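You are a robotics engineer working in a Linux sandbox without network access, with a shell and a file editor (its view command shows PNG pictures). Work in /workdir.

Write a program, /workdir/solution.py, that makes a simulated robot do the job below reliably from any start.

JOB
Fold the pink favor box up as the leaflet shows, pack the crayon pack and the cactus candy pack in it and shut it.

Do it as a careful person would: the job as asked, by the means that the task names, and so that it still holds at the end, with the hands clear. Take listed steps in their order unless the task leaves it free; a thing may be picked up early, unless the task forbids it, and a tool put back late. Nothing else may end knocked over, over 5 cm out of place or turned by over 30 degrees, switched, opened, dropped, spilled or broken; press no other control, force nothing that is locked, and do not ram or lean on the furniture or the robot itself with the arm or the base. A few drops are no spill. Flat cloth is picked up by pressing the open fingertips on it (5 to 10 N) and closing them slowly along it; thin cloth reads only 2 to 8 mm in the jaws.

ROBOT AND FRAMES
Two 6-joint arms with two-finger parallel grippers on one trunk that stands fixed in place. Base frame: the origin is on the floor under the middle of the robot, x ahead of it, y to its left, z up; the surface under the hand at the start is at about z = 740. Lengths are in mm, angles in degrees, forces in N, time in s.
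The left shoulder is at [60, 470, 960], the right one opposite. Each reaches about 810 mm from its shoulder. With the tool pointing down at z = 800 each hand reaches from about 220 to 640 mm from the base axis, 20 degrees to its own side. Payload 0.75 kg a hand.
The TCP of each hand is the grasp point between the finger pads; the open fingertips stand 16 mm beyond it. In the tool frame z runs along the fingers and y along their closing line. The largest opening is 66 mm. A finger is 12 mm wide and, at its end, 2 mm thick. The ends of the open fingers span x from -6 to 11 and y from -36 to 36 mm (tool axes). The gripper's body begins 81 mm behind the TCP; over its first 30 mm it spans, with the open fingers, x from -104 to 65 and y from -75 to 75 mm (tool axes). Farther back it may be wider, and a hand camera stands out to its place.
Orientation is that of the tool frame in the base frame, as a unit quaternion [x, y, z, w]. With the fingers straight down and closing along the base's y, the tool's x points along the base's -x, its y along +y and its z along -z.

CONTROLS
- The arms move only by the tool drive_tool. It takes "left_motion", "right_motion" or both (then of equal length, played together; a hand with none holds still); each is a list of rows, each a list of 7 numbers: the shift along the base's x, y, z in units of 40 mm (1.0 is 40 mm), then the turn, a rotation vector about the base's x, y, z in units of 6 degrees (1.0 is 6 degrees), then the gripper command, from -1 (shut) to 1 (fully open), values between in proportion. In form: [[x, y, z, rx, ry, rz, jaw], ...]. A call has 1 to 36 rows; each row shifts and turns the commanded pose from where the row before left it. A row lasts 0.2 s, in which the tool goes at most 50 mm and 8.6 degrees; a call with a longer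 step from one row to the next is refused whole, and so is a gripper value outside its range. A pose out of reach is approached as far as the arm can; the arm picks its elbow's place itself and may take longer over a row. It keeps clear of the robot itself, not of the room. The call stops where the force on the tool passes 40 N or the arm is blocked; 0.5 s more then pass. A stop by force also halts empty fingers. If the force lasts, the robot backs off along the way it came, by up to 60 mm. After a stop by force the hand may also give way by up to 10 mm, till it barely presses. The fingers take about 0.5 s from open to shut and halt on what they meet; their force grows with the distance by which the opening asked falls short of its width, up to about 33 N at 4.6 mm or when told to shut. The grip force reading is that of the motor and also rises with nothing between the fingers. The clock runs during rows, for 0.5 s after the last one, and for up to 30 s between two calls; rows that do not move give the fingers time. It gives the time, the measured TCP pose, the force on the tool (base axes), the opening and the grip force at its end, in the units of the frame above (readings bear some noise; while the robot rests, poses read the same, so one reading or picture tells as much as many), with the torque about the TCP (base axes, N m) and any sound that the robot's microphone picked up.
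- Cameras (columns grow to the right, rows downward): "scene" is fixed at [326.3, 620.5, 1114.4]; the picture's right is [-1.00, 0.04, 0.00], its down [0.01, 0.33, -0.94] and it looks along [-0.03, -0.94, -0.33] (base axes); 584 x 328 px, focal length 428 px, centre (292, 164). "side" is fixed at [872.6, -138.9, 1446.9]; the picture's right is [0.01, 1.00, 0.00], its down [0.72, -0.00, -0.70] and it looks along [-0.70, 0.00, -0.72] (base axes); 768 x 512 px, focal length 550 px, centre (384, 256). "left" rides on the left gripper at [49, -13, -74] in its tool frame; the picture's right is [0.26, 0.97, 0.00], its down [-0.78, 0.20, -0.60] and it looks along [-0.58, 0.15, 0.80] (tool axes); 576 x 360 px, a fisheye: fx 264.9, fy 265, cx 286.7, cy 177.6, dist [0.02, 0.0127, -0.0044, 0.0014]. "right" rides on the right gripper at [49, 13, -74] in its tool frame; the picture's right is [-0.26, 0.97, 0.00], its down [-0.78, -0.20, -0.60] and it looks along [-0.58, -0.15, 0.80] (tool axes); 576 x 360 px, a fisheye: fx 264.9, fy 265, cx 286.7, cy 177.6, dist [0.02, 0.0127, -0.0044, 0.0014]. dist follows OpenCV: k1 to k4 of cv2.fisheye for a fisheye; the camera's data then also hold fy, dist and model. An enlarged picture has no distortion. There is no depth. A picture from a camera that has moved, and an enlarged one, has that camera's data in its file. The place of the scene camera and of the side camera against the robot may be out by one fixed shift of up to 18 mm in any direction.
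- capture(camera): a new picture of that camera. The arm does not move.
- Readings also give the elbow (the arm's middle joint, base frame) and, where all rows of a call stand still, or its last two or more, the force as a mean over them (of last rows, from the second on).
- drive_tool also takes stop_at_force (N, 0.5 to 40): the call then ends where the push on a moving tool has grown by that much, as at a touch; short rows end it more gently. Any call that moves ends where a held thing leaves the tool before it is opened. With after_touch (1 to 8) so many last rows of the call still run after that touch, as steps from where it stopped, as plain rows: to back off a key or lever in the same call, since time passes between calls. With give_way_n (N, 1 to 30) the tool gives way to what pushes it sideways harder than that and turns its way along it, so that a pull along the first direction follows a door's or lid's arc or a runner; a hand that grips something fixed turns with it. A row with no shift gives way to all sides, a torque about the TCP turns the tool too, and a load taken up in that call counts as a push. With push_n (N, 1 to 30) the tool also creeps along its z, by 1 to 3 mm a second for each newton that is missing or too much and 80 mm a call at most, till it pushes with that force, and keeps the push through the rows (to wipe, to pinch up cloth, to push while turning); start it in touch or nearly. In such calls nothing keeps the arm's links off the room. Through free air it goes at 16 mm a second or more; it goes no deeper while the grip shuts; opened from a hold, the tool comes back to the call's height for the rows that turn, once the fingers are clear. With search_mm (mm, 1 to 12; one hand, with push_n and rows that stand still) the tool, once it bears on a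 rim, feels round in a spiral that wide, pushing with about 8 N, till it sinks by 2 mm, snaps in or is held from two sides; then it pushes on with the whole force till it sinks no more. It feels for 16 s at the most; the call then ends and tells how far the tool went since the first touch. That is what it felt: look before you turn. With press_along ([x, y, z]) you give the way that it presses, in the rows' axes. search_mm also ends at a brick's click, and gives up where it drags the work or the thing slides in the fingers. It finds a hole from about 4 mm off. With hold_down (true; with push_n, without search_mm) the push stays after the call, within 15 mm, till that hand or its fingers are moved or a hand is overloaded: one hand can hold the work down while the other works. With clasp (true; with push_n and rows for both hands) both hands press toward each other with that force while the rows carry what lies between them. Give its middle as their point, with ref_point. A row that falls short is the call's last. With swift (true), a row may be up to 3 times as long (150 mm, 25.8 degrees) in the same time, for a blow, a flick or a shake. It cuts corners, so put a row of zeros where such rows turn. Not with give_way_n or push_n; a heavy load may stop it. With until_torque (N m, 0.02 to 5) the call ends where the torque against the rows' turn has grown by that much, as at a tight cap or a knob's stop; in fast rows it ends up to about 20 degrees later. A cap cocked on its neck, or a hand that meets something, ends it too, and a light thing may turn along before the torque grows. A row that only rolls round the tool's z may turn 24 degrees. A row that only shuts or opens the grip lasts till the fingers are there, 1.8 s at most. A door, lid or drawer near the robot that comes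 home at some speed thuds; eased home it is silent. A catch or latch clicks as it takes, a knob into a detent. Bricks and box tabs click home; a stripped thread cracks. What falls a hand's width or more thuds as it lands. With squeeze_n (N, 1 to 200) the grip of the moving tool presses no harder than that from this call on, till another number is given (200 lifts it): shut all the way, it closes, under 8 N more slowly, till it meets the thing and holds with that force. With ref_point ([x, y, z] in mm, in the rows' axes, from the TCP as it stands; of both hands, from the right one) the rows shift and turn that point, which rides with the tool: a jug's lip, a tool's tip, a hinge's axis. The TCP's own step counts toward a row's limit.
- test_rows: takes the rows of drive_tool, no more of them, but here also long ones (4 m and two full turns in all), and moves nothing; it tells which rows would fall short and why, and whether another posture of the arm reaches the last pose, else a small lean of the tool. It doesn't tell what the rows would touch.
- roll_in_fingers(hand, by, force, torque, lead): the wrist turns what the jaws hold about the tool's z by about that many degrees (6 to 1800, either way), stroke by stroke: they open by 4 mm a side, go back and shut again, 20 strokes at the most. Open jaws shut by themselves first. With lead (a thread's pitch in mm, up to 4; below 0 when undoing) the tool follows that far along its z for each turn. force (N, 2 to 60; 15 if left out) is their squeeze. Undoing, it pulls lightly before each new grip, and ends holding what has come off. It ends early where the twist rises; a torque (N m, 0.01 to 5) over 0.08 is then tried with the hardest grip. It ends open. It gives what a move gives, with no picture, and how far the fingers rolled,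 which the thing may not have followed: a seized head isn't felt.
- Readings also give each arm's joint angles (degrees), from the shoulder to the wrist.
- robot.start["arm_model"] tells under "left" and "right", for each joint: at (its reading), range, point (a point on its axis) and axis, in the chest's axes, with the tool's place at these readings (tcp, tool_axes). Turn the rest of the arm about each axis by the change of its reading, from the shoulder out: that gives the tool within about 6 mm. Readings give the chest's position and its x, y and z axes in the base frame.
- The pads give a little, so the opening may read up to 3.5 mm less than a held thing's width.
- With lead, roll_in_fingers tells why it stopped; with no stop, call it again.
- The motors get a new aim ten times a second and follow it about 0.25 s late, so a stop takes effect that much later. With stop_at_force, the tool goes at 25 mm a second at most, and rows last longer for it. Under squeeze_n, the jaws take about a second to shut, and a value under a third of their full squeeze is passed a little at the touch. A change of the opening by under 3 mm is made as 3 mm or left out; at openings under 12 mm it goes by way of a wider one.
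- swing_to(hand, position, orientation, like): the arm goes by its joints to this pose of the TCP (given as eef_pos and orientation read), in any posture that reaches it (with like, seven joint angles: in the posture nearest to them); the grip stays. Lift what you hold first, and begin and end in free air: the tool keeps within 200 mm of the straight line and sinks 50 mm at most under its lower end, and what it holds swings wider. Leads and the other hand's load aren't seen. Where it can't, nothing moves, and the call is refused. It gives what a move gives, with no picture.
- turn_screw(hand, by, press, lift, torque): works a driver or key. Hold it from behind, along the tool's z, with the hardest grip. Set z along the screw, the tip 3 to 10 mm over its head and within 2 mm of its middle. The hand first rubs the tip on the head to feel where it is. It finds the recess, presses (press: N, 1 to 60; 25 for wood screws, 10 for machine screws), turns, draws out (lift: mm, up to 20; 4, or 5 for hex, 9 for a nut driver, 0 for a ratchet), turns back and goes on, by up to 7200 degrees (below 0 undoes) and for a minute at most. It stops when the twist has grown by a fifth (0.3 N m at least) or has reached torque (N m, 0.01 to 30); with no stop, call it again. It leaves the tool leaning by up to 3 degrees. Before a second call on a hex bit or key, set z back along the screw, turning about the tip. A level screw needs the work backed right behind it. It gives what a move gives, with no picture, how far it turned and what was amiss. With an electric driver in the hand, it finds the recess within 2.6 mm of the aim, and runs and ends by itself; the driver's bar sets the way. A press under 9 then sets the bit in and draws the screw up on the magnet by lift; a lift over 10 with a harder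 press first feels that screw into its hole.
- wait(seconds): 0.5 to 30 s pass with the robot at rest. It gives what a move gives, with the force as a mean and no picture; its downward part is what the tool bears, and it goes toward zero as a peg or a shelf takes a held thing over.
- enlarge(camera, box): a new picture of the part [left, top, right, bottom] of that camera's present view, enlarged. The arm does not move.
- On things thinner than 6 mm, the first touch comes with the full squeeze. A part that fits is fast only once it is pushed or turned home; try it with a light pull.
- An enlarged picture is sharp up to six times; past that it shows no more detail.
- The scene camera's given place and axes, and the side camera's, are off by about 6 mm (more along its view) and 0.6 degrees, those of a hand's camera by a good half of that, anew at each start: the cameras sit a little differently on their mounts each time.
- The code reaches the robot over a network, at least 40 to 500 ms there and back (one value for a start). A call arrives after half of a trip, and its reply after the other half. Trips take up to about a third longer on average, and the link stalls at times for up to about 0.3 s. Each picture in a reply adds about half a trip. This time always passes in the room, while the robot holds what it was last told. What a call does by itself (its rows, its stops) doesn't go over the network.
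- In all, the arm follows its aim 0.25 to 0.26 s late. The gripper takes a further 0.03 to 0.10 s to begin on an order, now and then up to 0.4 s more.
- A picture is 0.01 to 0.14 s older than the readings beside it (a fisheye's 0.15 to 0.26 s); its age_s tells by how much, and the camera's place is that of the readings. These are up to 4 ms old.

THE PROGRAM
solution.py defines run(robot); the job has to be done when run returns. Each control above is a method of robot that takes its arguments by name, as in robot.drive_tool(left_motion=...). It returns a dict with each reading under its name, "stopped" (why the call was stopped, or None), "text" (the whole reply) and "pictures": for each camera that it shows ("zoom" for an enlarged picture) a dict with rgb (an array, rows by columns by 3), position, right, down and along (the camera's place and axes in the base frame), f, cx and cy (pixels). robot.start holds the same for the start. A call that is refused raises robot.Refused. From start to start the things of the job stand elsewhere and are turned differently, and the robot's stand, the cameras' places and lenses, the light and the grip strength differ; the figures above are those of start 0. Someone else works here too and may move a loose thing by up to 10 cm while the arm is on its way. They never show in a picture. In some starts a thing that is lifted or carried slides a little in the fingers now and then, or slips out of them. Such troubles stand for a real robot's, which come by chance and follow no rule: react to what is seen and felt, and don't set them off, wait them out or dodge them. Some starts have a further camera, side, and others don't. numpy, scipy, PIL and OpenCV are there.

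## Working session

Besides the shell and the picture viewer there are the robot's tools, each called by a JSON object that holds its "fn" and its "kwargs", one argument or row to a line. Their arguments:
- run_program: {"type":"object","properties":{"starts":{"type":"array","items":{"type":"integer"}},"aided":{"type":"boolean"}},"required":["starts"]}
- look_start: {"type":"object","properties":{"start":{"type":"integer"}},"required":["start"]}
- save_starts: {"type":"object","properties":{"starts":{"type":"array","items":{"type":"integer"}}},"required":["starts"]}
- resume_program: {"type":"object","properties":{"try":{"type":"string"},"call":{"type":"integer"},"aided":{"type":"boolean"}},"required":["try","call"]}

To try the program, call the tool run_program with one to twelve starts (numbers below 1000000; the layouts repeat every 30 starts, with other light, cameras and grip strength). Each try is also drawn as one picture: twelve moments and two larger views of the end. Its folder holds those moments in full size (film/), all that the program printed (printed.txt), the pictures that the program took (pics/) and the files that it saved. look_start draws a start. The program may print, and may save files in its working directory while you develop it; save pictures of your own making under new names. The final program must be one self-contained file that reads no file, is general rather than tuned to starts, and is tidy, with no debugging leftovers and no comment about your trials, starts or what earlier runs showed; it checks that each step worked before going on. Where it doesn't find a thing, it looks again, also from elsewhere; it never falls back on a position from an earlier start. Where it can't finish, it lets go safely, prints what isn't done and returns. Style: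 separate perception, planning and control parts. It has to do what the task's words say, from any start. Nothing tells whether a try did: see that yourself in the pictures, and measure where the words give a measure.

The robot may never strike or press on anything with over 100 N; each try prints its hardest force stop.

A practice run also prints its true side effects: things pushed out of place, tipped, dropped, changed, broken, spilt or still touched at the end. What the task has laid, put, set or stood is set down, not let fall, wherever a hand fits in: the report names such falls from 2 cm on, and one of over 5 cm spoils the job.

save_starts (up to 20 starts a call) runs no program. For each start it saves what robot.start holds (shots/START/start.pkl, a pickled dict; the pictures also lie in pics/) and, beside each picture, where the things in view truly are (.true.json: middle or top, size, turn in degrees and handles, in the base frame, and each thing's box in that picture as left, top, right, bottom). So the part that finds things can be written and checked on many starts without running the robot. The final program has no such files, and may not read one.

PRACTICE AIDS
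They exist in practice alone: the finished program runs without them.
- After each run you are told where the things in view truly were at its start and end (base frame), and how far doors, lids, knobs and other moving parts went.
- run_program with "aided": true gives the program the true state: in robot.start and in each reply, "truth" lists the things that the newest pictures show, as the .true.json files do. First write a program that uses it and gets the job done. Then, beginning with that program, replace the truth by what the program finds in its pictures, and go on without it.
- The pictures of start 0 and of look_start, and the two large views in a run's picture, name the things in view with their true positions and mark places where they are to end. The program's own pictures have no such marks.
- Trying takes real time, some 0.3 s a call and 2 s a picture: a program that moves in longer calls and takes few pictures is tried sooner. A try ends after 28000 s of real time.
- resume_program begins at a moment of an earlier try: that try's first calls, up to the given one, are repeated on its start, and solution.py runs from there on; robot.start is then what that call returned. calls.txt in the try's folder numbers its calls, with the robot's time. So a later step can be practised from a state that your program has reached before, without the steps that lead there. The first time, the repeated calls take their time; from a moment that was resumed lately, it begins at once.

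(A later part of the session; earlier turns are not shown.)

```bash
cd /workdir; sed -n 370,740p src/d_planning.py
```

```text
        self.move(*[right.astride(*pose, speed=70) for pose in
                    ((45, 95, 58, 0.35), (70, 75, 55, 0.4), (85, 55, 50, 0.4), (80 - 0.7 * u, 47, 50, 0.4))], right.pause(1))
        self.move(right.astride(70, 55, 62, 0.35, 0.4, 80), right.astride(38, 65, 64, 0.35, 0.42, 80))
        self.move(left.push(0), left.by((0, 0, 50)), left.at((-20, 130, 70), opening=OPEN),
                  right.astride(38, 70, 160, 0.35, 0.42, 100), right.at((0, 170, 80), (25, 0, 40)), free=True)
        self.look({"front": 16, "back": 38, "lid": 0}, slide=10)
        if self.fold("front") < 10 or self.fold("back") < 26:
            raise Setback("the walls are not creased")

    # ---- walls and ears

    def fold_front(self):
        """Hook the front wall far over the floor and keep it there, so that it springs back to upright."""
        left, right = self.both
        lean = (0, -10, -90)

        def edge(angle):
            return left.finger(outer_face("front", 54.2, -26, {"front": angle}) + (14, 0, -12), lean, OPEN, BACKWARD, 30)

        def face(angle, opening, speed=50):
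            return left.finger(outer_face("front", 44, -26, {"front": angle}),
                               (min(25, 0.6 * (angle - 50)), -10, -90), opening, BACKWARD, speed)

        self.slide(self.WORKPLACE)
        self.move(left.finger((-100, 60, 70), lean, OPEN, BACKWARD, 150, swing=True),
                  right.at((20, 80, 70), (37, 0, 90), OPEN, swing=True), free=True)
        self.approach(lambda: [left.finger((-117, 26, 40), lean, OPEN, BACKWARD, 150), right.at((28, 60, 40))])
        self.move(left.finger((-115, 26, 6), lean, OPEN, BACKWARD, 100), right.at((28, 44, 12), opening=36), exact=True)
        self.driver.press(["right"], 18)
        self.move(*map(edge, (19, 25, 30, 40, 50)))
        self.move(*[face(*step) for step in ((73, 60), (88, 50), (105, 40), (125, 35), (136, 30))], face(150, 30, 20))
        for angle in (155, 160, 165):
            if left.arm.pose()[0][2] > TABLE + 27.5 and max(left.arm.load, right.arm.load) < 30:
                self.move(face(angle, 30, 15))
        self.move(face(156, 30, 15), left.pause(6))
        self.move(*[face(angle, 45, speed) for angle, speed in ((150, 70), (120, 70), (95, 40), (70, 30))],
                  left.finger((-75, 56, 80), (25, -10, -90), 45, BACKWARD, 100))
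        self.move(left.at((-60, 128, 95), opening=OPEN),
                  right.push(0), right.at((25, 75, 70)), right.at((-10, 150, 90), (25, 0, 90), OPEN), free=True)
        self.look({"front": 87, "left front ear": -12, "right front ear": -12})
        if self.fold("front") < 81:
            raise Setback("the front wall does not stand")

    def hold_floor(self, hand):
        """Press the floor down, with a finger that keeps the front wall from tipping inward."""
        self.move(hand.at((-15, 30, 65), opening=26), hand.at((-22, 12, 10)), free=True)
        self.driver.press([hand.name], 20)

    def fold_ears(self, hand, helper):
        """Sweep and pinch the front ear, then scoop the back ear over."""
        front_ear, back_ear = f"{hand.name} front ear", f"{hand.name} back ear"

        def front(along, out, inside, opening, speed, pitch=-12):
            place = outer_face("front", along, -out, {"front": self.fold("front")}, -HALF_CARD - inside)
            return hand.at(place, (8, 0, -90, pitch), opening, speed)

        def back(angle, along=36, gap=0, speed=50, **more):
            place = outer_face("left back ear", along, -28 - max(gap, 0) / 2, {"back": self.fold("back"), "left back ear": angle}, gap)
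            return hand.finger(place, (50, 0, 0, -20), OPEN, INWARD, speed, **more)

        self.slide(self.WORKPLACE, 2.5)
        self.move(hand.aside((8, 0, -90, -12)), helper.aside(self.HOLDING), free=True)
        self.approach(lambda: [front(80, 128, -20, OPEN, 150), helper.at((-10, 42, 90), self.HOLDING, OPEN)])
        self.hold_floor(helper)
        if self.fold(front_ear) < 70:
            self.move(front(65, 74, -22, 0, 120, -8), front(27, 74, -22, 0, 100, -8), front(22, 116, -20, 0, 80, -8),
                      front(16, 118, 12, 56, 50), front(20, 85, 10, 52, 60), front(22, 54, 6, 42, 60))
            self.move(front(22, 54, 8, 6, 50), hand.pause(0.2))
            if hand.arm.width > 11:
                raise Setback("the ear has jammed")
            self.move(front(22, 56, 24, 40, 50), front(35, 106, 24, 45, 70), front(90, 125, 20, 45, 150))
            self.tracker.expect({front_ear: 91})
        if self.fold(back_ear) < 70:
            self.approach(lambda: [back(0, 75, -55, 150, swing=True), back(0, 66, 12, 80)])
            self.move(back(0, 38, 12), *[back(angle) for angle in (30, 60, 90, 120, 150, 175)], back(175, gap=-5))
            self.move(*[back(angle, speed=80) for angle in (150, 120, 80)], back(70, 80, speed=120))
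            self.tracker.expect({back_ear: 91})
        if hand is self.left:
            self.move(helper.push(0), helper.at((-10, 42, 90)), helper.at((-10, 150, 100), opening=OPEN), hand.aside(), free=True)
        self.look()
        if min(self.fold(front_ear), self.fold(back_ear)) < 70:
            raise Setback("an ear stands out")

    # ---- side walls

    def lock_side(self, hand, close):
        """Roll a side wall in unless it stands, and press on it till its tabs have clicked into the floor."""
        if not self.side_stands(hand):
            close()
            self.look()
        if not self.side_stands(hand):
            raise Setback(f"the {hand.name} wall has sprung open")
        self.move(hand.at((-10, 79, 90), (-5, 0, 90, -8), 0), hand.at((-10, 79, 66)), exact=True)
        self.driver.press([hand.name], 24, 58)
        self.move(hand.push(0), hand.at((-10, 79, 85)), hand.at((-10, 150, 110)), hand.aside(), free=True)
        if self.driver.heard.count("click") < 2:
            raise Setback("the tabs have not clicked")
        self.tracker.expect({f"{hand.name} {part}": 90 for part in ("outer", "top", "inner", "back ear", "front ear")}, 1)
        self.look()

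    def side_stands(self, hand):
        return self.fold(f"{hand.name} outer") > 78

    def close_left_side(self):
        """Hold the back wall upright, lift the box by it to get under the left side, and roll that in."""
        left, right = self.both
        self.grip_back_wall()
        try:
            self.look({"back": 87, "right back ear": 170})
            self.bring_back(right)
            self.raise_side(left, 28, [right.by((0, 0, 22), 40)], [right.by((0, 0, 0), 40), right.push(15)])
            for _ in range(3):
                self.square_back_wall()
                if self.roll_side(left):
                    break
        except Setback:
            self.withdraw(left)
            self.look({"left outer": self.fold("left outer")})
            raise
        finally:
            self.release_back_wall()

    def grip_back_wall(self):
        """While the left hand holds the floor, the right one raises the back wall and grips it with its ear."""
        left, right = self.both
        if not left.arm.force.any():
            if self.fold("left outer") < 15:
                self.slide(self.WORKPLACE, 2.5)
            self.move(right.aside(), free=True)
            self.approach(lambda: [left.aside(self.HOLDING), left.at((-10, 42, 115), self.HOLDING)])
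            self.hold_floor(left)
        self.approach(lambda: [right.astride(60, 90, 170, 0.4, 0.5, 150), right.astride(24, 68, 160, 0.4, 0.45, 120)])
        self.move(right.astride(24, 68, 70, 0.4, 0.45, 80), right.astride(60, 52, 70, 0.45, 0.42),
                  right.astride(98, 36, 70, 0.45, 0.42))
        grip = right.astride(92, 36, 58, 0, 0.42, opening=6, roll=90)
        self.move(right.astride(98, 36, 66, 0.3, 0.42, opening=40), right.astride(98, 36, 58, 0, 0.42, opening=30),
                  grip, right.jaws(0), right.pause(0.4), left.push(12))
        self.move(left.push(0), left.at((-25, 40, 115)), left.at((-25, 170, 115)), left.aside(), free=True)

    def square_back_wall(self):
        """Turn the grip about the back wall's crease till the wall is nearly upright, so that the side can lean on it."""
        right = self.right
        for _ in range(2):
            short = np.clip(87.5 - self.fold("back"), -7, 7)
            if abs(short) < 2.5:
                return
            self.move(right.turned(right.to(*right.arm.aim(), rows=3), (FLOOR_U, 0, 0), short))
            self.look({"back": 87})

    def release_back_wall(self):
        """Let go of the back wall; unless the left side keeps it up, it is let down along its arc."""
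        right = self.right
        if self.side_stands(self.left):
            angle, away = 84, [right.by((0, 20, 25), 60), right.by((0, 90, 45), 80)]
        else:
            angle, away = 42, [right.astride(*pose) for pose in ((90, 36, 66, 0.3, 0.42), (60, 52, 70, 0.45, 0.42),
                                                                 (26, 68, 70, 0.4, 0.45), (26, 68, 170, 0.4, 0.45, 80))]
        self.move(right.push(0), right.jaws(40), right.pause(0.2), *away, right.at((10, 190, 115)), right.aside(), free=True)
        self.tracker.expect({"back": angle, "right back ear": 110})

    def close_right_side(self):
        """Hold the left wall, push the pried wing back, tip the box to get under the right side, and roll that in."""
        left, right = self.both
        self.grip_left_wall()
        if self.fold("right outer") < 15:
            self.move(right.at((0, 150, 118), (50,), 0, swing=True), right.at((5, 106, 118)), right.at((74, 106, 118), speed=70),
                      right.pause(0.4), right.at((30, 110, 118)), right.at((15, 160, 110)), free=True)
            self.tracker.expect({"right wing": 0, "lid": -2, "right back ear": 130})
        self.raise_side(right, -5, [self.on_left_wall(9, up=3)], [self.on_left_wall(-1), left.push(15)])
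        for _ in range(3):
            if self.roll_side(right):
                break
        self.release_left_wall()

    def on_left_wall(self, tilt, opening=0, up=0):
        place = (-10, 88 + 42 * sin(tilt) - 3 * cos(tilt), 42 * cos(tilt) + 3 * sin(tilt) + up)
        return self.left.at(place, (tilt, 0, 180, -10), opening, 50)

    def grip_left_wall(self):
        left = self.left
        self.approach(lambda: [left.at((-10, 85, 85), (0, 0, 180, -10), OPEN, swing=True)])
        self.move(self.on_left_wall(0, 40), left.jaws(0), left.pause(0.4))
        self.bring_back(left)

    def release_left_wall(self):
        left = self.left
        self.move(left.push(0), left.jaws(40), left.by((0, 0, 50)), left.aside(), free=True)

    def keep_at_workplace(self):
        if self.astray():
            self.grip_left_wall()
            self.release_left_wall()

    def raise_side(self, hand, u, lift, lower):
        def under(angle, radius=95, speed=60, **more):
            place = (u * max(0, 1 - angle / 60), FLOOR_V + radius * cos(angle), max(5, HALF_CARD + radius * sin(angle)))
            return hand.finger(place, (50,), OPEN, INWARD, speed, **more)

        if self.fold(f"{hand.name} outer") > 32:
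            self.move(*lower)
            return
        self.approach(lambda: [under(15, 145, 150, swing=True)])
        self.move(under(0, 135, 80), exact=True)
        self.move(*lift)
        self.move(under(0, 92, 50))
        self.move(*lower)
        self.move(*[under(angle) for angle in (15, 30, 50, 70, 85, 98)])
        self.move(under(80, speed=90), under(55, speed=90), under(45, 150, 120))
        self.tracker.expect({f"{hand.name} outer": 44})

    def roll_side(self, hand):
        """Roll a side wall over its ears, pinch it flat and draw it down so that its tabs enter the floor.

        A straight wall is pushed over by one finger; one that is curled already is wrapped by both.
        """
        outer, top, inner = (f"{hand.name} {part}" for part in ("outer", "top", "inner"))
        curl = self.fold(top) + self.fold(inner)

        def finger(out, up, lean, opening=OPEN, speed=40, **more):
            return hand.finger((0, out, up), (lean, 0, 180, -10), opening, OUTWARD, speed, **more)

        def behind(angle, bend, lean, along, gap=0, speed=40, **more):
            place = outer_face("left inner", along, 0, {"left outer": angle, "left top": max(bend, curl)}, gap)
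            return finger(*place[1:], lean, OPEN, speed, **more)

        self.driver.heard = ""
        if curl < 75:
            self.approach(lambda: [behind(42, 2, 8, 45, 40, 150, swing=True), behind(42, 2, 8, 40, 20, 80)], {outer: 44})
            sweep = [behind(60, 5, 14, 30, 12), behind(80, 8, 17, 15, 4), behind(90, 35, 17, 14),
                     behind(90, 70, 12, 15, speed=30), finger(65, 50, 3, speed=30)]
        else:
            self.approach(lambda: [finger(80, 100, 17, speed=120, swing=True)])
            sweep = [finger(66, 57, 17), finger(57, 58, 17), finger(42, 65, 17), finger(25, 68, 17),
                     finger(47, 60, 17, 44), finger(51, 47, 8, 42)]
        self.tracker.expect({top: 30, inner: 40})
        self.move(*sweep)
        self.move(finger(62, 36, -2, 33), finger(62, 9, -3, 33))
        self.move(finger(85, 10, -3, 0), hand.pause(0.4))
        self.move(hand.pause(0.6), finger(85, 4, -3, 0), hand.push(14, rows=3), squeeze_n=6)
        self.move(hand.push(0), finger(65, 8, -3, 40), finger(65, 65, -3, 40, 100), finger(60, 95, -3, OPEN, 100), squeeze_n=200)
        self.look({outer: 90, top: 82, inner: 98})
        if not self.side_stands(hand):
            self.look({top: 40, inner: 62})
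        return self.side_stands(hand)

    # ---- packing

    def pack(self, name):
        """Carry a pack low over the table, lift it over the wall in front of the wing and set it on the floor."""
        hand, width = self.hands[PACKS[name][0]], PACKS[name][2]
        lean = (0, 0, 180, -12)
        self.keep_at_workplace()
        self.pick(name, hand.point((3, 29, 0))[:2], self.tracker.place()[2:], (-12,))
        self.move(hand.by((0, 0, 15), 60), hand.at((-15, 190, 22), lean, swing=True), free=True)
        self.look()
        self.check_grip(name)
        self.move(hand.at((-20, 150, 78), lean), hand.at((-20, 50, 78)), hand.at((3, 29, 78)), exact=True)
        self.check_grip(name)
        self.move(hand.at((3, 29, 9), speed=80))
        self.move(hand.jaws(width + 8), hand.pause(0.4), hand.at((3, 29, 70)), hand.at((-10, 29, 100), opening=OPEN),
                  free=True, squeeze_n=200)
        pictures = self.look()
        self.move(hand.at((-20, 170, 110)), hand.aside(), free=True)
        if max(area_in_box(self.tracker, picture, name) for picture in pictures) < 1200:
            raise Setback(f"the {name} is not in the box")

    # ---- the lid

    def pinch_wing(self, hand, lean, sweep, height):
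        """Sweep a wing round the lid's edge and pinch it against the lid.

        The box first turns along in the other hand's grip, so the finger follows it until the wing gives.
        """
        wing = f"{hand.name} wing"

        def finger(u, out, opening, speed=60, up=sweep, **more):
            return hand.with_lid(hand.finger((u, out, up), lean, opening, BACKWARD, speed, **more), self.fold("lid"))

        for _ in range(3):
            inward, pinch = [finger(22, 60, 46), finger(34, 50, 32, up=height)], finger(54, 50, 0, up=height)
            if self.fold(wing) < 55:
                self.move(finger(82, 150, 1, 120, swing=True), finger(80, 112, 1, 100), free=True)
                self.move(finger(48, 111, 20), finger(20, 104, 48))
                for _ in range(3):
                    self.look({wing: 45}, slide=10)
                    if (hand.arm.aim()[0] - finger(26, 102, 48).position) @ hand.vector(BACKWARD) < 4:
                        break
                    self.move(finger(24, 102, 48))
            else:
                self.move(finger(22, 150, 52, 120, swing=True), free=True)
            self.move(finger(18, 90, 54), finger(16, 77, 56), *inward)
            self.move(pinch, hand.pause(0.4))
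            if 3.8 < hand.arm.width < 9:
                return
            self.move(hand.jaws(40), hand.by((0, 110, 10), 80), free=True)
            self.look({wing: 45}, slide=10)
        raise Setback("the wing was not caught")

    def fold_wings(self):
        """Each hand holds the lid while the other folds a wing; the left one keeps its pinch."""
        left, right = self.both
        if self.fold("right wing") < 30:
            self.keep_at_workplace()
        self.approach(lambda: [left.at((56, 170, 120), (70, 0, -90), OPEN, swing=True),
                               right.at((40, 185, 125), (70, 0, 90), OPEN, swing=True)])
        if self.fold("left wing") > 55:
            self.move(right.at((0, 130, 60), (40,), 0, swing=True), right.at((0, 94, 35), speed=60), free=True)
            self.pinch_wing(left, (70, 0, -90), 122, 128)
        else:
            self.move(left.at((56, 150, 116), opening=50), left.at((56.5, 48, 116), speed=90), left.jaws(0), left.pause(0.4),
                      right.at((80, 170, 120), opening=0))
            if not 0.8 < left.arm.width < 4:
                raise Setback("the lid is not in the fingers")
            self.pinch_wing(right, (70, 0, 90), 116, 116)
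            self.move(left.jaws(40), left.by((0, 105, 0)), free=True)
            self.look({"right wing": 170}, slide=10)
            self.pinch_wing(left, (70, 0, -90), 122, 128)
            self.move(right.by((-10, 2, 0), 60, opening=50), right.by((-14, 50, 12), 80, opening=OPEN))
        self.move(right.at((40, 150, 145), opening=OPEN), free=True)
        self.look({"right wing": 100, "left wing": 170}, slide=10)

    def shut_lid(self):
        """Tilt the lid, bend its flap under, lower it so that the flap dips behind the front wall, and press it down."""
        left, right = self.both

        def lid(angle, opening=0, out=0, **more):
            return left.with_lid(left.at((54, 50 + out * cos(20), 128 + out * sin(20)), (70, 0, -90), opening, 70, **more), angle)

        def tuck(u, up, pitch=-15, speed=60, **more):
            return right.finger((u, -15, up), (12, 0, -90, pitch), OPEN, BACKWARD, speed, **more)

        if left.arm.opening > 0:
            self.fold_wings()
        self.move(*map(lid, np.linspace(self.fold("lid"), 48, 5)[1:]), right.at((0, 160, 190)))
        self.look({"lid": 48})
        self.move(tuck(-48, 185, -5, 150, swing=True), tuck(-53, 158, -10), free=True)
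        self.move(tuck(-62, 125), tuck(-60, 95), tuck(-50, 75), tuck(-20, 80))
        self.move(tuck(-30, 70, rows=3), tuck(-40, 60, rows=3), lid(58, rows=3), lid(68, rows=3))
        self.look({"lid": 68, "tuck": 108})
        if self.fold("tuck") < 95:
            raise Setback("the flap is not behind the front wall")
        self.move(tuck(-66, 72), tuck(-70, 110), right.at((-30, 0, 125)), right.at((-30, 0, 115), (0, 0, -90), 0),
                  right.at((-30, 0, 86), speed=60))
        self.move(left.jaws(16), left.pause(0.2), lid(68, 16, 80))
        self.move(right.at((-30, 0, 60), speed=40), right.push(15), right.pause(1))
        self.move(right.push(0), right.at((-30, 25, 120)), right.at((-30, 150, 130)), right.aside(), left.aside(), free=True)
        self.look({"lid": 90, "tuck": 90, "left wing": 100})
        if self.fold("lid") < 82:
            raise Setback("the lid does not stay shut")


def run(robot):
    job = Job(robot)
    steps, setbacks = job.steps(), []
    while steps and len(setbacks) < 5:
        _, step, *arguments = steps[0]
        try:
            if setbacks:
                job.recover()
            step(*arguments)
            steps, setbacks = steps[1:], []
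        except Setback as setback:
            setbacks.append(setback)
    if steps:
        with suppress(Setback):
            job.back_off()
        print(f"Gave up, as {setbacks[-1]}. Not done: {'; '.join(step[0] for step in steps)}.")
```

```bash
cd /workdir; cat src/b_perception.py
```

```text
# =============================================================================
# Perception
# =============================================================================

GOOD_FIT = 0.6  # share of the seen outline that the model has to explain


def grow(mask, size):
    return cv2.dilate(mask.astype(np.uint8), np.ones((size, size), np.uint8)) > 0


def shrink(mask, size):
    return cv2.erode(mask.astype(np.uint8), np.ones((size, size), np.uint8)) > 0


class Picture:
    """One picture, its colour classes and the box's outline against the table."""

    def __init__(self, camera, data, posture=None):
        self.camera, self.data, self.posture = camera, data, posture
        self.position = np.array(data["position"], float)
        u, _, v = np.linalg.svd(np.array([data["right"], data["down"], data["along"]]).T)
        self.axes = u @ v
        self.focal = np.array([data["f"], data.get("fy", data["f"])], float)
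        self.centre = np.array([data["cx"], data["cy"]]) - 0.5
        self.rgb = cv2.GaussianBlur(np.asarray(data["rgb"], np.float32), (0, 0), 0.8) + 4
        red, green, blue = self.rgb.transpose(2, 0, 1)
        warm, cool = np.log(red / green), np.log(blue / green)
        self.table = shrink((warm < -0.22) & (cool > -0.2) & (green - red > 16), 2)
        self.card = shrink(((warm > 0.1) & (cool > -0.08) & (red - green > 18) & (red > 75))
                           | ((red > 250) & (warm > 0.04) & (cool > 0)), 2)
        self.paper = shrink((np.abs(warm) < 0.1) & (np.abs(cool) < 0.15) & (green > 110), 3)
        self.packs = {"crayon pack": (warm > -0.05) & (warm < 0.4) & (cool < -0.4) & (green - blue > 45),
                      "candy pack": (warm < -0.3) & (cool < -0.22) & (green - blue > 16)}
        self.edge_rays, self.edge_normals = self._outline(red - green)
        self.spacing = max(red.shape) // 70
        grid = np.zeros(red.shape, bool)
        grid[::self.spacing, ::self.spacing] = True
        rows, columns = np.nonzero(grid & (self.table | self.card))
        self.grid_rays, self.grid_card = self.rays(np.c_[columns, rows]), self.card[rows, columns]

    def _lens(self, angle):
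        return 1 + sum(k * angle ** (2 * i + 2) for i, k in enumerate(self.data["dist"]))

    def rays(self, pixels):
        """Unit rays in the camera's axes."""
        plane = (pixels - self.centre) / self.focal
        if self.data.get("model") != "fisheye":
            return unit(np.c_[plane, np.ones(len(plane))])
        angle = radius = np.linalg.norm(plane, axis=1)
        for _ in range(5):
            angle = radius / self._lens(angle)
        return np.c_[unit(plane) * np.sin(angle)[:, None], np.cos(angle)]

    def pixels(self, rays):
        if self.data.get("model") != "fisheye":
            return self.centre + self.focal * rays[:, :2] / rays[:, 2:]
        angle = np.arccos(unit(rays)[:, 2:])
        return self.centre + self.focal * unit(rays[:, :2]) * angle * self._lens(angle)

    def _outline(self, redness):
        """Rays of the border between card and table, with normals that point to the table."""
        slope = np.dstack([cv2.Sobel(redness, -1, 1, 0), cv2.Sobel(redness, -1, 0, 1)]) / 8
        steep = np.linalg.norm(slope, axis=2)
        rows, columns = np.nonzero(grow(self.card, 9) & grow(self.table, 9) & (steep > 4))
        points, out = np.c_[columns, rows], -unit(slope[rows, columns])

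        def beside(image, step):
            return map_coordinates(image.astype(np.float32), (points + step * out).T[::-1], order=1)

        before, here, after = beside(steep, -1), steep[rows, columns], beside(steep, 1)
        keep = (here >= before) & (here > after) & (beside(self.table, 3.5) > 0.5) & (beside(self.card, -4) > 0.5)
        points = (points + out * ((before - after) / (2 * (before + after - 2 * here) - 1e-9))[:, None])[keep]
        rays = self.rays(points)
        return rays, unit(self.rays(points + out[keep]) - rays)

    def fingertip_shift(self, corners):
        """Pixels by which a dark fingertip lies off its expected corners (four at the tip, four behind)."""
        pixels = self.pixels(corners)
        hull = cv2.convexHull(pixels.astype(np.float32), returnPoints=False)[:, 0]
        shifts = np.mgrid[-28:28.1:0.5, -28:28.1:0.5].reshape(2, -1).T
        bright, score = self.rgb.max(axis=2), []
        for i, j in zip(hull, np.roll(hull, -1)):
            if min(i, j) < 4:
                edge = pixels[j] - pixels[i]
                out = unit(np.array([edge[1], -edge[0]]))
                out *= np.sign(out @ (pixels[i] - pixels.mean(axis=0)))
                for point in np.linspace(pixels[i], pixels[j], int(np.linalg.norm(edge) / 4) + 2)[1:-1]:
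                    inside, outside = (map_coordinates(bright, (point + shifts + step * out).T[::-1], order=1)
                                       for step in (-1.5, 1.5))
                    score.append(np.sqrt(np.maximum(outside - inside, 0)))
        score = np.mean(score, axis=0)
        return shifts[score.argmax()] if score.max() > 5 else None


class Blank:
    """The panels as stencils for ray tests and as points along their edges."""

    MARGIN, CELLS = 120, 480

    def __init__(self):
        self.stencils, self.points, self.outward, self.hinges = {}, {}, {}, {}
        for name, (parent, _, _, outline) in PANELS.items():
            corners = np.array(outline, float)
            self.stencils[name] = cv2.fillPoly(np.zeros((self.CELLS, self.CELLS), np.uint8),
                                               [np.int32((corners + self.MARGIN) * 2)], 1) > 0
            winding = np.sign(cv2.contourArea(corners.astype(np.float32), True))
            points, outward = [], []
            for a, b in zip(corners, np.roll(corners, -1, axis=0)):
                n = int(np.linalg.norm(b - a) / 3) + 1
                points += [a + (b - a) * (i + 0.5) / n for i in range(n)]
                outward += [winding * unit(np.array([b[1] - a[1], a[0] - b[0]]))] * n
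            self.points[name], self.outward[name] = np.array(points), np.array(outward)
            self.hinges[name] = self.hinges.get(parent, False) | (np.array(HINGES) == name)

    def hits(self, frames, eye, rays):
        """Which rays meet a panel."""
        hit = np.zeros(len(rays), bool)
        for name, (origin, axes) in frames.items():
            start, along = (eye - origin) @ axes, rays @ axes
            depth = -start[2] / (along[:, 2] + 1e-9)
            place = start[:2] + along[:, :2] * depth[:, None]
            cell = np.clip((place + self.MARGIN) * 2, 0, self.CELLS - 1).astype(int)
            hit |= (depth > 0) & self.stencils[name][cell[:, 1], cell[:, 0]]
        return hit

    def silhouette(self, frames, eye):
        """Points of the outline as seen from `eye`, their outward normals and the hinges that move them."""
        points, normals, hinges = [], [], []
        for name, (origin, axes) in frames.items():
            point, out = origin + self.points[name] @ axes[:, :2].T, self.outward[name] @ axes[:, :2].T
            normal = unit(np.cross(point - eye, np.cross(axes[:, 2], out)))
            for way in (normal, -normal):
                keep = (way * out).sum(axis=1) > -0.05
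                points.append((point + HALF_CARD * np.sign(way @ axes[:, 2:]) * axes[:, 2])[keep])
                normals.append(way[keep])
                hinges.append(np.tile(self.hinges[name], (keep.sum(), 1)))
        points, normals, hinges = map(np.concatenate, (points, normals, hinges))
        free = ~(self.hits(frames, eye, points + normals - eye) | self.hits(frames, eye, points + 4 * normals - eye))
        return points[free], normals[free], hinges[free]


class Tracker:
    """A Kalman filter over the box's pose and folds and the errors of the arms and cameras."""

    POSE, FOLDS, SCENE = slice(0, 6), slice(6, 22), slice(82, 88)
    JOINTS = {"left": slice(22, 46), "right": slice(52, 76)}  # offset, sag, slack and drift of each joint
    MOUNT = {"left": slice(46, 52), "right": slice(76, 82)}
    DRIFT = np.array([0.1, 0.1, 0.1, 0.2, 0.2, 0.2])
    RESTING = np.array([0.3, 0.15, 0.15])  # spread of the floor's height and tilts on the table

    def __init__(self):
        self.blank = Blank()
        arm = [1, 1.5, 2, 3, 3, 3] + [0, 0.15, 0.4, 1, 1, 0] + [0.25] * 6 + [*self.DRIFT] + [3] * 3 + [0.4] * 3
        self.state = np.r_[330.0, np.zeros(87)]
        self.covariance = np.diag(np.r_[20, 20, self.RESTING, 5, [0.1] * 16, arm, arm, [7] * 3, [0.6] * 3] ** 2)
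        self.seen_at = {}

    # ---- what is known

    def box(self, state=None):
        """Origin and axes of the box, with its small height and tilt."""
        x, y, z, roll, pitch, yaw = (self.state if state is None else state)[self.POSE]
        return np.array([x, y, TABLE + z]), rotation([roll, pitch, 0]) @ rot_z(yaw)

    def place(self):
        """x, y and yaw of the box."""
        return self.state[[0, 1, 5]]

    def frames(self, state):
        return panel_frames(dict(zip(HINGES, state[self.FOLDS])), *self.box(state))

    def fold(self, name):
        return self.state[self.FOLDS][HINGES.index(name)]

    def folds(self):
        return dict(zip(HINGES, self.state[self.FOLDS]))

    def spread(self, name):
        return np.sqrt(np.diag(self.covariance)[self.FOLDS][HINGES.index(name)])

    @staticmethod
    def _joint_terms(hand, joints, heading):
        return np.hstack([np.eye(6), np.diag(gravity_torque(hand, joints)), np.diag(heading), np.eye(6)])

    def joint_error(self, hand, joints, heading):
        """True minus read joint angles; `heading` is the way each joint last moved."""
        return self._joint_terms(hand, joints, heading) @ self.state[self.JOINTS[hand]]

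    def camera(self, picture, state=None):
        """True place and axes of a picture's camera, and its twist per unit of each state."""
        state = self.state if state is None else state
        twists, degree = np.zeros((len(state), 6)), np.radians(1)
        if picture.posture is None:
            error = state[self.SCENE]
            eye, axes = picture.position + error[:3], rotation(error[3:]) @ picture.axes
            own, frame = self.SCENE, np.eye(3)
        else:
            hand, (joints, heading) = picture.camera, picture.posture
            terms, own = self._joint_terms(hand, joints, heading), self.MOUNT[hand]
            read_tip, read_tool = arm_chain(hand, joints)[:2]
            tip, frame, joint_axes, places = arm_chain(hand, joints + terms @ state[self.JOINTS[hand]])
            eye = tip + frame @ ((picture.position - read_tip) @ read_tool + state[own][:3])
            axes = frame @ rotation(state[own][3:]) @ read_tool.T @ picture.axes
            twists[self.JOINTS[hand]] = degree * terms.T @ np.c_[joint_axes, np.cross(places, joint_axes)]
        twists[own] = np.block([[np.zeros((3, 3)), frame.T], [degree * frame.T, degree * np.cross(eye, frame.T)]])
        return eye, axes, twists

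    def on_plane(self, picture, pixels, height):
        """Where the rays of these pixels meet the level `height` above the table."""
        eye, axes, _ = self.camera(picture)
        rays = picture.rays(pixels) @ axes.T
        return (eye + rays * ((TABLE + height - eye[2]) / np.minimum(rays[:, 2:], -0.02)))[:, :2]

    # ---- what is expected

    def _reset(self, index, value, spread):
        self.covariance[index], self.covariance[:, index] = 0, 0
        self.state[index], self.covariance[index, index] = value, np.square(spread)

    def expect(self, folds, spread=12.0):
        for name, angle in folds.items():
            self._reset(self.FOLDS.start + HINGES.index(name), angle, spread)

    def expect_place(self, x, y, yaw):
        self._reset([0, 1, 5], [x, y, yaw], [12, 12, 5])

    def _age(self, pictures, slide):
        self.covariance[[0, 1, 5], [0, 1, 5]] += np.square([slide, slide, slide / 3])
        if slide:
            self._reset([2, 3, 4], 0, self.RESTING * min(slide, 4))
            self.covariance[self.FOLDS, self.FOLDS] += np.diag(np.where(self.state[self.FOLDS] > 4, 1.0, 0.01))
        for picture in pictures:
            if picture.posture is not None:
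                hand, joints = picture.camera, picture.posture[0]
                kept = np.exp(-np.abs(joints - self.seen_at.get(hand, joints)).max() / 30 - 0.1)
                drift = np.arange(self.JOINTS[hand].stop - 6, self.JOINTS[hand].stop)
                self.state[drift] *= kept
                self.covariance[drift] *= kept
                self.covariance[:, drift] *= kept
                self.covariance[drift, drift] += (1 - kept ** 2) * self.DRIFT ** 2
                self.seen_at[hand] = joints

    # ---- what is seen

    def sight_fingers(self, picture):
        """Correct a hand camera's mount by where its open fingertips appear."""
        hand = picture.camera
        tip, tool = arm_chain(hand, picture.posture[0])[:2]
        found = 0
        for s in (1, -1):
            corners = np.array([(x, s * (OPEN / 2 + y), z) for z, xs, ys in
                                ((0, (-2, 8), (0, 2)), (-16, (-8.1, 12.4), (2.2, 8.4))) for x in xs for y in ys])
            corners = (tip + corners @ tool.T - picture.position) @ picture.axes
            shift = picture.fingertip_shift(corners)
            if shift is not None:
                point, axes = corners[:4].mean(axis=0, keepdims=True), tool.T @ picture.axes
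                moves = np.r_[axes, np.radians(np.cross(axes, point))]
                design = np.zeros((2, len(self.state)))
                design[:, self.MOUNT[hand]] = (picture.pixels(point - moves) - picture.pixels(point)).T
                cross = self.covariance @ design.T
                gain = cross @ np.linalg.inv(design @ cross + 0.8 ** 2 * np.eye(2))
                self.state += gain @ (shift - design @ self.state)
                self.covariance -= gain @ cross.T
                found += 1
        return found == 2

    def find_blank(self, pictures):
        """Search the whole table for the flat blank."""
        views, best = self._views(pictures), []
        for x in range(220, 480, 60):
            for y in range(-240, 241, 60):
                for yaw in range(-60, 61, 30):
                    trial = self.state.copy()
                    trial[[0, 1, 5]] = x, y, yaw
                    best.append((self._mismatch(views, trial), x, y, yaw))
        self._reset([0, 1, 5], min(best)[1:], [40, 40, 15])

    def _views(self, pictures):
        views = []
        for picture in pictures:
            eye, axes, _ = self.camera(picture)
            distance = np.clip(np.linalg.norm(eye - self.box()[0]), 150, 900)
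            views.append((eye, picture.grid_rays @ axes.T, picture.grid_card,
                          (picture.spacing * distance / picture.focal[0]) ** 2))
        return views

    def _mismatch(self, views, state):
        """Area in which card is seen where the model has none, or table where it has."""
        frames = self.frames(state)
        return sum(area * np.count_nonzero(self.blank.hits(frames, eye, rays) != card)
                   for eye, rays, card, area in views)

    def _search(self, pictures):
        """Coarse search by area over the box's place and its uncertain folds."""
        views, spread = self._views(pictures), np.sqrt(np.diag(self.covariance))
        steps = {0: 8, 1: 8, 5: 3}
        steps.update({i: 10 for i in range(self.FOLDS.start, self.FOLDS.stop) if spread[i] > 7})

        def cost(state):
            surprise = np.log1p(((state - self.state) / (spread + 3))[:self.FOLDS.stop] ** 2).sum()
            return self._mismatch(views, state) + 150 * surprise

        state, lowest = self.state.copy(), cost(self.state)
        for _ in range(6):
            before = lowest
            for index, step in steps.items():
                values = state[index] + step * np.array([-8, -4, -2, -1, 1, 2, 4, 8])
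                if index >= self.FOLDS.start:
                    values = np.arange(-90 if "front ear" in HINGES[index - self.FOLDS.start] else 0, 171, step)
                for value in values:
                    trial = state.copy()
                    trial[index] = value
                    price = cost(trial)
                    if price < lowest:
                        state, lowest = trial, price
            if lowest > before - 300:
                break
        return state

    def _match(self, picture, state):
        """Distances (mm) of the seen outline from the model's, their derivatives, and each one's length."""
        eye, axes, twists = self.camera(picture, state)
        frames = self.frames(state)
        points, normals, hinges = self.blank.silhouette(frames, eye)
        rays = picture.edge_rays @ axes.T
        ranges = np.linalg.norm(points - eye, axis=1)
        weight = 25 / np.median(ranges)
        near = cKDTree(np.c_[unit(points - eye), weight * normals]).query(
            np.c_[rays, weight * picture.edge_normals @ axes.T])[1]
        points, normals, hinges, ranges = points[near], normals[near], hinges[near], ranges[near]
        origin, degree = self.box(state)[0], np.radians(1)
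        twists = -twists
        twists[:3, 3:] = np.eye(3)
        twists[3:6] = degree * np.c_[np.eye(3), np.cross(origin, np.eye(3))]
        twists[self.FOLDS] = [-degree * np.r_[frames[n][1][:, 1], np.cross(frames[n][0], frames[n][1][:, 1])]
                              for n in HINGES]
        design = np.c_[np.cross(points, normals), normals] @ twists.T
        design[:, self.FOLDS] *= hinges
        gaps = eye + rays * ranges[:, None] - points
        errors = (gaps * normals).sum(axis=1)
        apart = np.maximum(np.abs(errors), np.linalg.norm(gaps, axis=1) - 2)
        aligned = (normals * (picture.edge_normals @ axes.T)).sum(axis=1) > 0.7
        return errors, apart, design, ranges / picture.focal[0] * aligned

    def update(self, pictures, slide=5.0):
        """Fit the model to pictures taken after the box may have slid by about `slide`.

        Returns the length of outline that fits and its share of the outline seen near the box.
        """
        pictures = [p for p in pictures if len(p.edge_rays) > 20]
        self._age(pictures, slide)
        if not pictures:
            return 0.0, 0.0
        state = self._search(pictures) if slide else self.state.copy()
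        self.covariance += np.diag((state - self.state) ** 2)
        prior = np.linalg.inv(self.covariance + 1e-9 * np.eye(len(state)))
        for widest in (20, 12, 8, 5, 3, 2, 1, 0, 0):
            information, pull, fitting, seen = prior.copy(), prior @ (self.state - state), 0.0, 1e-6
            for picture in pictures:
                errors, apart, design, lengths = self._match(picture, state)
                noise = 0.5 + 0.3 * lengths
                scale = 2 * noise + np.minimum(widest, np.sqrt(((design @ self.covariance) * design).sum(axis=1)))
                weights = lengths / 20 / noise ** 2 / (1 + (apart / scale) ** 2) ** 2 / (1 + widest)
                information += design.T @ (design * weights[:, None])
                pull += design.T @ (errors * weights)
                fitting += lengths[apart < 3 * noise].sum()
                seen += lengths[apart < 70].sum()
            state = state + np.linalg.solve(information, pull)
        if fitting / seen >= GOOD_FIT:
            self.state, self.covariance = state, np.linalg.inv(information)
        return fitting, fitting / seen


def find_pack(tracker, picture, name):
    """Middle, heading and misfit (mm) of a pack that lies on the table, or None."""
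    _, length, width, height = PACKS[name]
    mask = grow(shrink(shrink(grow(picture.packs[name], 5), 5), 3), 3)
    found = []
    for contour in cv2.findContours(mask.astype(np.uint8), cv2.RETR_EXTERNAL, cv2.CHAIN_APPROX_NONE)[0]:
        foot, top = (cv2.convexHull(tracker.on_plane(picture, contour[:, 0], z).astype(np.float32))
                     for z in (0, height))
        if len(foot) < 4 or not 1000 < cv2.contourArea(foot) < 20000:
            continue
        area, common = cv2.intersectConvexConvex(foot, top)
        if area > 1000:
            middle, (a, b), angle = cv2.minAreaRect(common)
            misfit = abs(max(a, b) - length) + abs(min(a, b) - width)
            if 150 < middle[0] < 800 and abs(middle[1]) < 650 and misfit < 45:
                found.append((np.array(middle), angle + (90 if b > a else 0), misfit))
    return min(found, key=lambda pack: pack[2], default=None)


def area_in_box(tracker, picture, name):
    """How much of a pack's colour (square mm) is seen between the box's walls."""
    origin, axes = tracker.box()
    eye, view, _ = tracker.camera(picture)
    grid = np.mgrid[-52:53:2, -78:79:2, 0:1].reshape(3, -1).T + PACKS[name][3] * UP
    pixels = picture.pixels((origin + grid @ axes.T - eye) @ view)
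    return 4 * np.count_nonzero(map_coordinates(picture.packs[name].astype(np.uint8), pixels.T[::-1], order=0))


def find_stand(tracker, picture):
    """Points on the table along the edges of the leaflet's stand."""
    count, labels, stats, _ = cv2.connectedComponentsWithStats(grow(picture.paper, 5).astype(np.uint8))
    large = np.isin(labels, [i for i in range(1, count) if stats[i, cv2.CC_STAT_AREA] > 1500])
    rows, columns = np.nonzero(large & picture.paper & grow(picture.table, 11))
    points = tracker.on_plane(picture, np.c_[columns, rows], 0)
    eye = tracker.camera(picture)[0]
    keep = (points[:, 0] > 450) & (points[:, 0] < 900) & (np.abs(points[:, 1]) < 450)
    for shift in ((0, 0), (12, 0), (-12, 0), (0, 12), (0, -12)):
        keep &= ~tracker.blank.hits(tracker.frames(tracker.state), eye,
                                    np.c_[points + shift, np.full(len(points), TABLE)] - eye)
    return points[keep]
```

```bash
cd /workdir; cat tools/dev.py; cat tools/lg.sh tools/sm.sh; ls runs/066_start40 | head -20; cat runs/066_start40/printed.txt
```

```text
# ---------------- dev hooks (never in the final program)
import pickle, base64, sys, time, zlib, copy, traceback
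np.set_printoptions(precision=1, suppress=True, linewidth=200)
LOGF=open('log.txt','w')
def log(*a): print(*a,file=LOGF,flush=True)
def f0(v): return ','.join(str(int(round(x))) for x in v)
SHORT={n:{'front':'F','back':'B','lid':'L','tuck':'T'}.get(n) or ''.join(w[0] for w in n.split()) for n in HINGES}
def true_name(n):
    return 'pink favor box '+{'front':'front wall','back':'back wall','tuck':'tuck flap'}.get(n,n).replace('outer','outer wall').replace('inner','inner wall').replace(' top',' wall top').replace(' wing',' lid wing')
class Spy:
    def __init__(s,r): s.r=r; s.start=r.start; s.Refused=r.Refused; s.n=0; s.T={}; s.last=r.start; s.shown={}; s.t=0; s.note(r.start)
    def note(s,x):
        s.T.update({t['name']:t for t in x.get('truth') or []}); s.t=x.get('time_s',s.t)
    def __getattr__(s,name):
        def call(**kw):
            try: x=getattr(s.r,name)(**kw)
            except s.Refused as e: log('  !! REFUSED',str(e)[:200]); raise
            s.n+=1; s.note(x)
            if 'left_eef_pos' in x:
                s.last=x
                ex={k:v for k,v in x.items() if v and not k.startswith(('left_','right_','chest','time','text','truth','stops so','stopped in','pictures')) and 'allow' not in k}
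                if ex: log('  !!',str(ex)[:150])
            return x
        return call
    def box(s):
        b=s.T.get('pink favor box'); return None if b is None else np.array([*b['centre'][:2],(b['yaw']+270)%360-180])
    def folds(s): return {n:s.T[true_name(n)]['now'] for n in HINGES if true_name(n) in s.T}
    def changes(s):
        o=[];v={SHORT[n]:np.array([a]) for n,a in s.folds().items()}
        if s.box() is not None: v['box']=s.box(); v['tilt']=np.array([s.T['pink favor box']['tilt']])
        for n in ('crayon pack','cactus candy pack'):
            if n in s.T: v[n[:3]]=np.array([*s.T[n]['centre'],s.T[n]['yaw'],s.T[n]['tilt']])
        for k,a in v.items():
            if np.abs(a-s.shown.get(k,0)).max()>1.5: o.append(f'{k}={f0(a)}'); s.shown[k]=a
        return ' '.join(o)
def where():
    f=sys._getframe(2)
    while f.f_code.co_name in('move','press','approach','look','_move','<listcomp>'): f=f.f_back
    return f'{f.f_code.co_name[:11]}+{f.f_lineno-f.f_code.co_firstlineno}'
def inbox(tk,p,h): x,y,a=tk.place(); return (p-[x,y,TABLE])@rot_z(a)*[1,SIDE[h],1]
_m0=Driver.move
def _move(s,*keys,**kw):
    inner=sys._getframe(1).f_code is _m0.__code__
    try: _m0(s,*keys,**kw)
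    finally:
        if not inner:
            o=[]
            for h,a in s.arms.items():
                if any(k.hand==h for k in keys):
                    R=rot_z(a.tracker.place()[2])*[1,SIDE[h],1];F=np.array(s.robot.last[h+'_contact_force'])
                    o.append(f'{h[0]} {f0(inbox(a.tracker,a.pose()[0],h))} e{f0(a.miss()@R)}'+(f' F{f0(F@R)}' if np.linalg.norm(F)>20 else '')+(f' w{a.width}' if abs(a.width-a.opening)>(1.4 if a.opening<60 else 3) else ''))
            log(f'#{s.robot.n} {where()}',*o,'|',s.robot.changes())
Driver.move=_move
LOOKS=[];SPY=[None]
_u0=Tracker.update
def _update(s,pictures,*a,**k):
    spy=SPY[0];rec=dict(n=spy.n,where=where(),before=copy.deepcopy({x:y for x,y in s.__dict__.items() if x!='blank'}),args=(a,k),truth=(spy.box(),spy.folds()),T=dict(spy.T),
        pics=[(p.camera,{**{x:y for x,y in p.data.items() if x!='rgb'},'png':cv2.imencode('.png',np.asarray(p.data['rgb'],np.uint8))[1]},p.posture) for p in pictures])
    tips=lambda:[inbox(s,arm_chain(p.camera,p.posture[0]+s.joint_error(p.camera,*p.posture))[0],p.camera) for p in pictures if p.posture is not None]
    t0=tips(); r=_u0(s,pictures,*a,**k); pickle.dump(rec,open(f'look{spy.n:03d}.pkl','wb'))
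    o=[f'{SHORT[n]}={s.fold(n):.0f}~{s.spread(n):.0f}'+(f'({spy.folds()[n]:.0f})' if n in spy.folds() else '') for i,n in enumerate(HINGES)
       if abs(s.fold(n)-rec['before']['state'][6+i])>3 or rec['before']['covariance'][6+i,6+i]>100 or abs(s.fold(n)-spy.folds().get(n,s.fold(n)))>6]
    log(f'  LOOK{spy.n} {r[0]:.0f}/{r[1]:.2f}','d',*[f0(b-c) for b,c in zip(tips(),t0)],'box',f0(s.place()-(0 if spy.box() is None else spy.box())),*o,'|',spy.changes())
    return r
Tracker.update=_update
def snapshot(job):
    plain=lambda o,skip:{k:v for k,v in o.__dict__.items() if k not in skip}
    return dict(job=plain(job,('tracker','driver','hands','left','right','both')),tracker=plain(job.tracker,('blank',)),
        arms={h:plain(a,('tracker',)) for h,a in job.driver.arms.items()},driver=plain(job.driver,('robot','arms','scene')),n=job.driver.robot.n,
        last={k:v for k,v in job.driver.robot.last.items() if k.startswith(('left_','right_'))},scene={k:v for k,v in job.driver.scene.data.items() if k!='rgb'},size=job.driver.scene.table.shape)
_i0,_s0,_r0=Job.__init__,Job.steps,run
def _init(job,robot):
    _i0(job,robot)
    if BLOB:
        d=BLOB; job.__dict__.update(d['job']); job.tracker.__dict__.update(d['tracker']); job.driver.__dict__.update(d['driver']); robot.n=d['n']
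        for h,a in job.driver.arms.items(): a.__dict__.update(d['arms'][h])
class Halt(BaseException): pass
def _steps(job):
    def wrap(i,f):
        def g(*a):
            spy=job.driver.robot
            if SETBACKS[0]>MAXSET: raise Halt
            pickle.dump(dict(snapshot(job),step=i),open(f'ck{spy.n:03d}.pkl','wb')); log(f'== {i} {f.__name__} call {spy.n} t={spy.t:.0f} real={time.time()-T0:.0f}')
            if i>LAST: raise Halt
            try: f(*a)
            except Setback as e:
                log('  SETBACK',str(e)[:90]); print(i,f.__name__,str(e)[:60]); SETBACKS[0]+=1
                if SETBACKS[0]>MAXSET: pickle.dump(dict(snapshot(job),step=i),open(f'ck{spy.n:03d}.pkl','wb')); raise Halt
                raise
        return g
    return [(w,wrap(i,f),*a) for i,(w,f,*a) in enumerate(_s0(job))][BLOB['step'] if BLOB else 0:]
Job.__init__,Job.steps=_init,_steps
T0=time.time();SETBACKS=[0]
def run(robot):
    spy=SPY[0]=Spy(robot)
    if BLOB: spy.last=spy.start={**BLOB['last'],'pictures':{'scene':dict(BLOB['scene'],rgb=np.zeros((*BLOB['size'],3),np.uint8))}}
    try: _r0(spy)
    except Halt: pass
    except Exception: log(traceback.format_exc()); print('CRASH')
    log(f'END t={spy.t:.0f} real={time.time()-T0:.0f}',spy.changes())
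# lg.sh run_start from_step [to_step]
cd /workdir; awk -v a=$2 -v b=${3:-$2} '/^== /{s=$2} (s>=a&&s<=b)' runs/*$1/log.txt | cut -c1-${4:-170} | sed 's/ | $//'
cd /workdir; date +%T; n=${1:-$(ls runs | tail -1 | cut -c1-3)}; for d in runs/${n}_*; do echo "$(basename $d): $(awk '/^== /{s=$2" "$3; c=$5} /SETBACK/{printf "[%s@%s:%s] ", s, c, substr($0,10,48)} /^END/{print "end in " s, $2,$3}' $d/log.txt)"; done
calls.txt
ck000.pkl
ck022.pkl
ck037.pkl
ck051.pkl
ck067.pkl
ck088.pkl
ck121.pkl
ck144.pkl
ck171.pkl
ck219.pkl
ck267.pkl
ck285.pkl
ck302.pkl
ck347.pkl
film
film.png
log.txt
look002.pkl
look006.pkl
```

```bash
cd /workdir; grep -n -i "cand" runs/066_start40/log.txt | cut -c1-260 | head -50
```

```text
(no output)
```

```bash
cd /workdir; ls runs/066_start40 | grep -v -e '^look' -e '^ck'; grep -n -e "cac=" -e "cra=" -e "^==" runs/066_start40/log.txt | cut -c1-200 | head -60
```

```text
calls.txt
film
film.png
log.txt
pics
printed.txt
solution.py
1:== 0 survey call 0 t=0 real=0
2:  LOOK2 2290/0.98 d -31,3,-2 35,-17,1 box 0,-6,-1 | box=332,-176,-10 cra=406,276,749,-173,0 cac=527,-366,750,71,0
13:== 1 make_room call 22 t=25 real=31
16:#28 pick+32 l -10,461,8 e-3,0,1 w45.4 | cra=405,278,749,-172,0
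17:#29 make_room+10 l 60,581,21 e-5,-2,-1 w45.4 | cra=494,382,762,-151,1
18:#30 make_room+12 l -42,188,114 e-3,2,-1 | cra=503,382,749,-150,0
22:#36 make_room+10 r 194,177,18 e-2,1,-4 w49.0 | cac=492,-386,761,149,1
23:#37 make_room+12 r 26,187,117 e0,-1,2 | cac=494,-385,750,150,0
24:== 2 straighten call 37 t=66 real=68
34:== 3 pry_wing call 51 t=88 real=104
45:== 4 crease_walls call 67 t=112 real=128
61:== 5 fold_front call 88 t=157 real=182
85:== 6 fold_ears call 121 t=214 real=251
102:== 7 fold_ears call 144 t=261 real=308
121:== 8 lock_side call 171 t=307 real=369
154:== 9 lock_side call 219 t=399 real=509
187:== 10 pack call 267 t=483 real=626
190:#273 pick+32 l 139,365,7 e0,-3,0 w45.6 | cra=505,379,749,-151,0
191:#274 pack+6 l -17,193,22 e-2,3,0 w45.6 | cra=354,203,765,-178,1
193:#279 pack+9 l 1,29,79 e-2,0,1 w45.6 | cra=377,41,821,-178,1
194:#280 pack+11 l 2,30,11 e-1,1,2 w45.6 | cra=379,42,753,-178,1
198:== 11 pack call 285 t=516 real=658
202:#291 pack+6 r -14,191,22 e1,1,0 w46.4 | cac=370,-180,766,-178,0
204:#296 pack+9 r 2,29,79 e-1,0,0 w46.4 | cac=382,-19,822,-178,1
205:#297 pack+11 r 2,28,10 e-1,-1,1 w46.4 | cac=382,-18,753,-178,0
207:#298 pack+12 r -10,30,98 e0,1,-2 | box=377,9,2 cra=377,41,752,-178,0 cac=381,-20,753,-178,0
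210:== 12 fold_wings call 302 t=546 real=690
214:#309 fold_wings+11 l 56,51,113 e0,3,-3 w1.8 r 79,169,121 e-1,-1,1 | L=0 box=378,7,3 cra=378,39,752,-177,0 cac=383,-22,753,-177,0
216:#311 pinch_wing+14 r 49,108,115 e2,4,-1 | rw=46 box=374,8,-1 cra=376,40,752,180,0 cac=377,-22,753,180,0
218:#315 pinch_wing+22 r 55,47,116 e-2,1,0 | rw=141 box=380,6,3 cra=380,38,752,-177,0 cac=384,-23,753,-177,0
219:#316 pinch_wing+23 r 61,46,116 e0,0,0 w6.6 | rw=172 cra=378,38,752,-178,0
220:#317 fold_wings+16 l 55,156,115 e-2,-1,-1 | cac=382,-22,753,-178,0
223:#322 pinch_wing+14 l 50,108,121 e4,4,-1 w46.5 | lw=15 box=370,-3,11 cra=364,29,752,-169,0 cac=378,-31,753,-169,0
225:#326 pinch_wing+19 l 52,104,121 e2,2,-2 w46.5 | L=-4 lw=61 box=369,1,9 cra=364,33,752,-171,0 cac=376,-27,753,-172,0
227:#330 pinch_wing+22 l 84,63,122 e17,16,-6 F-3,22,4 | lw=30 box=394,6,-5 cra=397,38,753,175,0 cac=394,-24,753,175,0
228:#331 pinch_wing+23 l 74,51,126 e3,4,-2 w1.9 | lw=9 box=380,7,2 cra=380,40,752,-178,0 cac=383,-22,753,-179,0
229:#332 pinch_wing+26 l 68,156,139 e-3,-1,0 | lw=21 cac=383,-20,753,180,0
231:#336 pinch_wing+13 l 82,115,119 e-1,3,-2 | cra=380,42,752,-179,0
232:#337 pinch_wing+14 l 48,107,122 e1,3,-1 w46.0 | lw=53 box=379,9,1 cac=382,-20,753,-180,0
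234:#341 pinch_wing+22 l 52,53,127 e-2,3,-1 | lw=138 box=381,10,-1 cra=383,43,752,179,0 cac=383,-19,753,179,0
235:#342 pinch_wing+23 l 56,52,126 e-2,2,-2 w5.2 | lw=172 box=379,8,1 cra=380,41,752,-179,0 cac=382,-20,753,-180,0
236:#343 fold_wings+19 r 40,98,128 e-1,-1,-1 | rw=104 box=381,6,3 cra=381,39,752,-177,0 cac=385,-22,753,-178,0
239:== 13 shut_lid call 347 t=607 real=812
240:#348 shut_lid+12 l 3,51,104 e1,1,2 w5.2 r -2,160,190 e-2,0,0 | F=90 B=91 L=45 box=384,3,5 cra=383,37,753,-175,1 cac=389,-25,754,-176,1
243:#353 shut_lid+15 r 1,-19,88 e-11,-4,0 F-17,15,2 | L=49 T=116 box=395,10,10 cra=390,43,752,-170,0 cac=401,-17,753,-171,0
244:#354 shut_lid+16 l -6,54,81 e4,4,1 w5.1 r -10,-14,68 e-2,1,0 | L=65 T=110 box=394,7,11 cra=388,41,752,-169,0 cac=401,-20,753,-170,0
246:#358 shut_lid+20 r -30,0,93 e0,0,7 | T=103 box=392,6,11 cra=386,39,752,-169,0 cac=398,-21,753,-170,0
```

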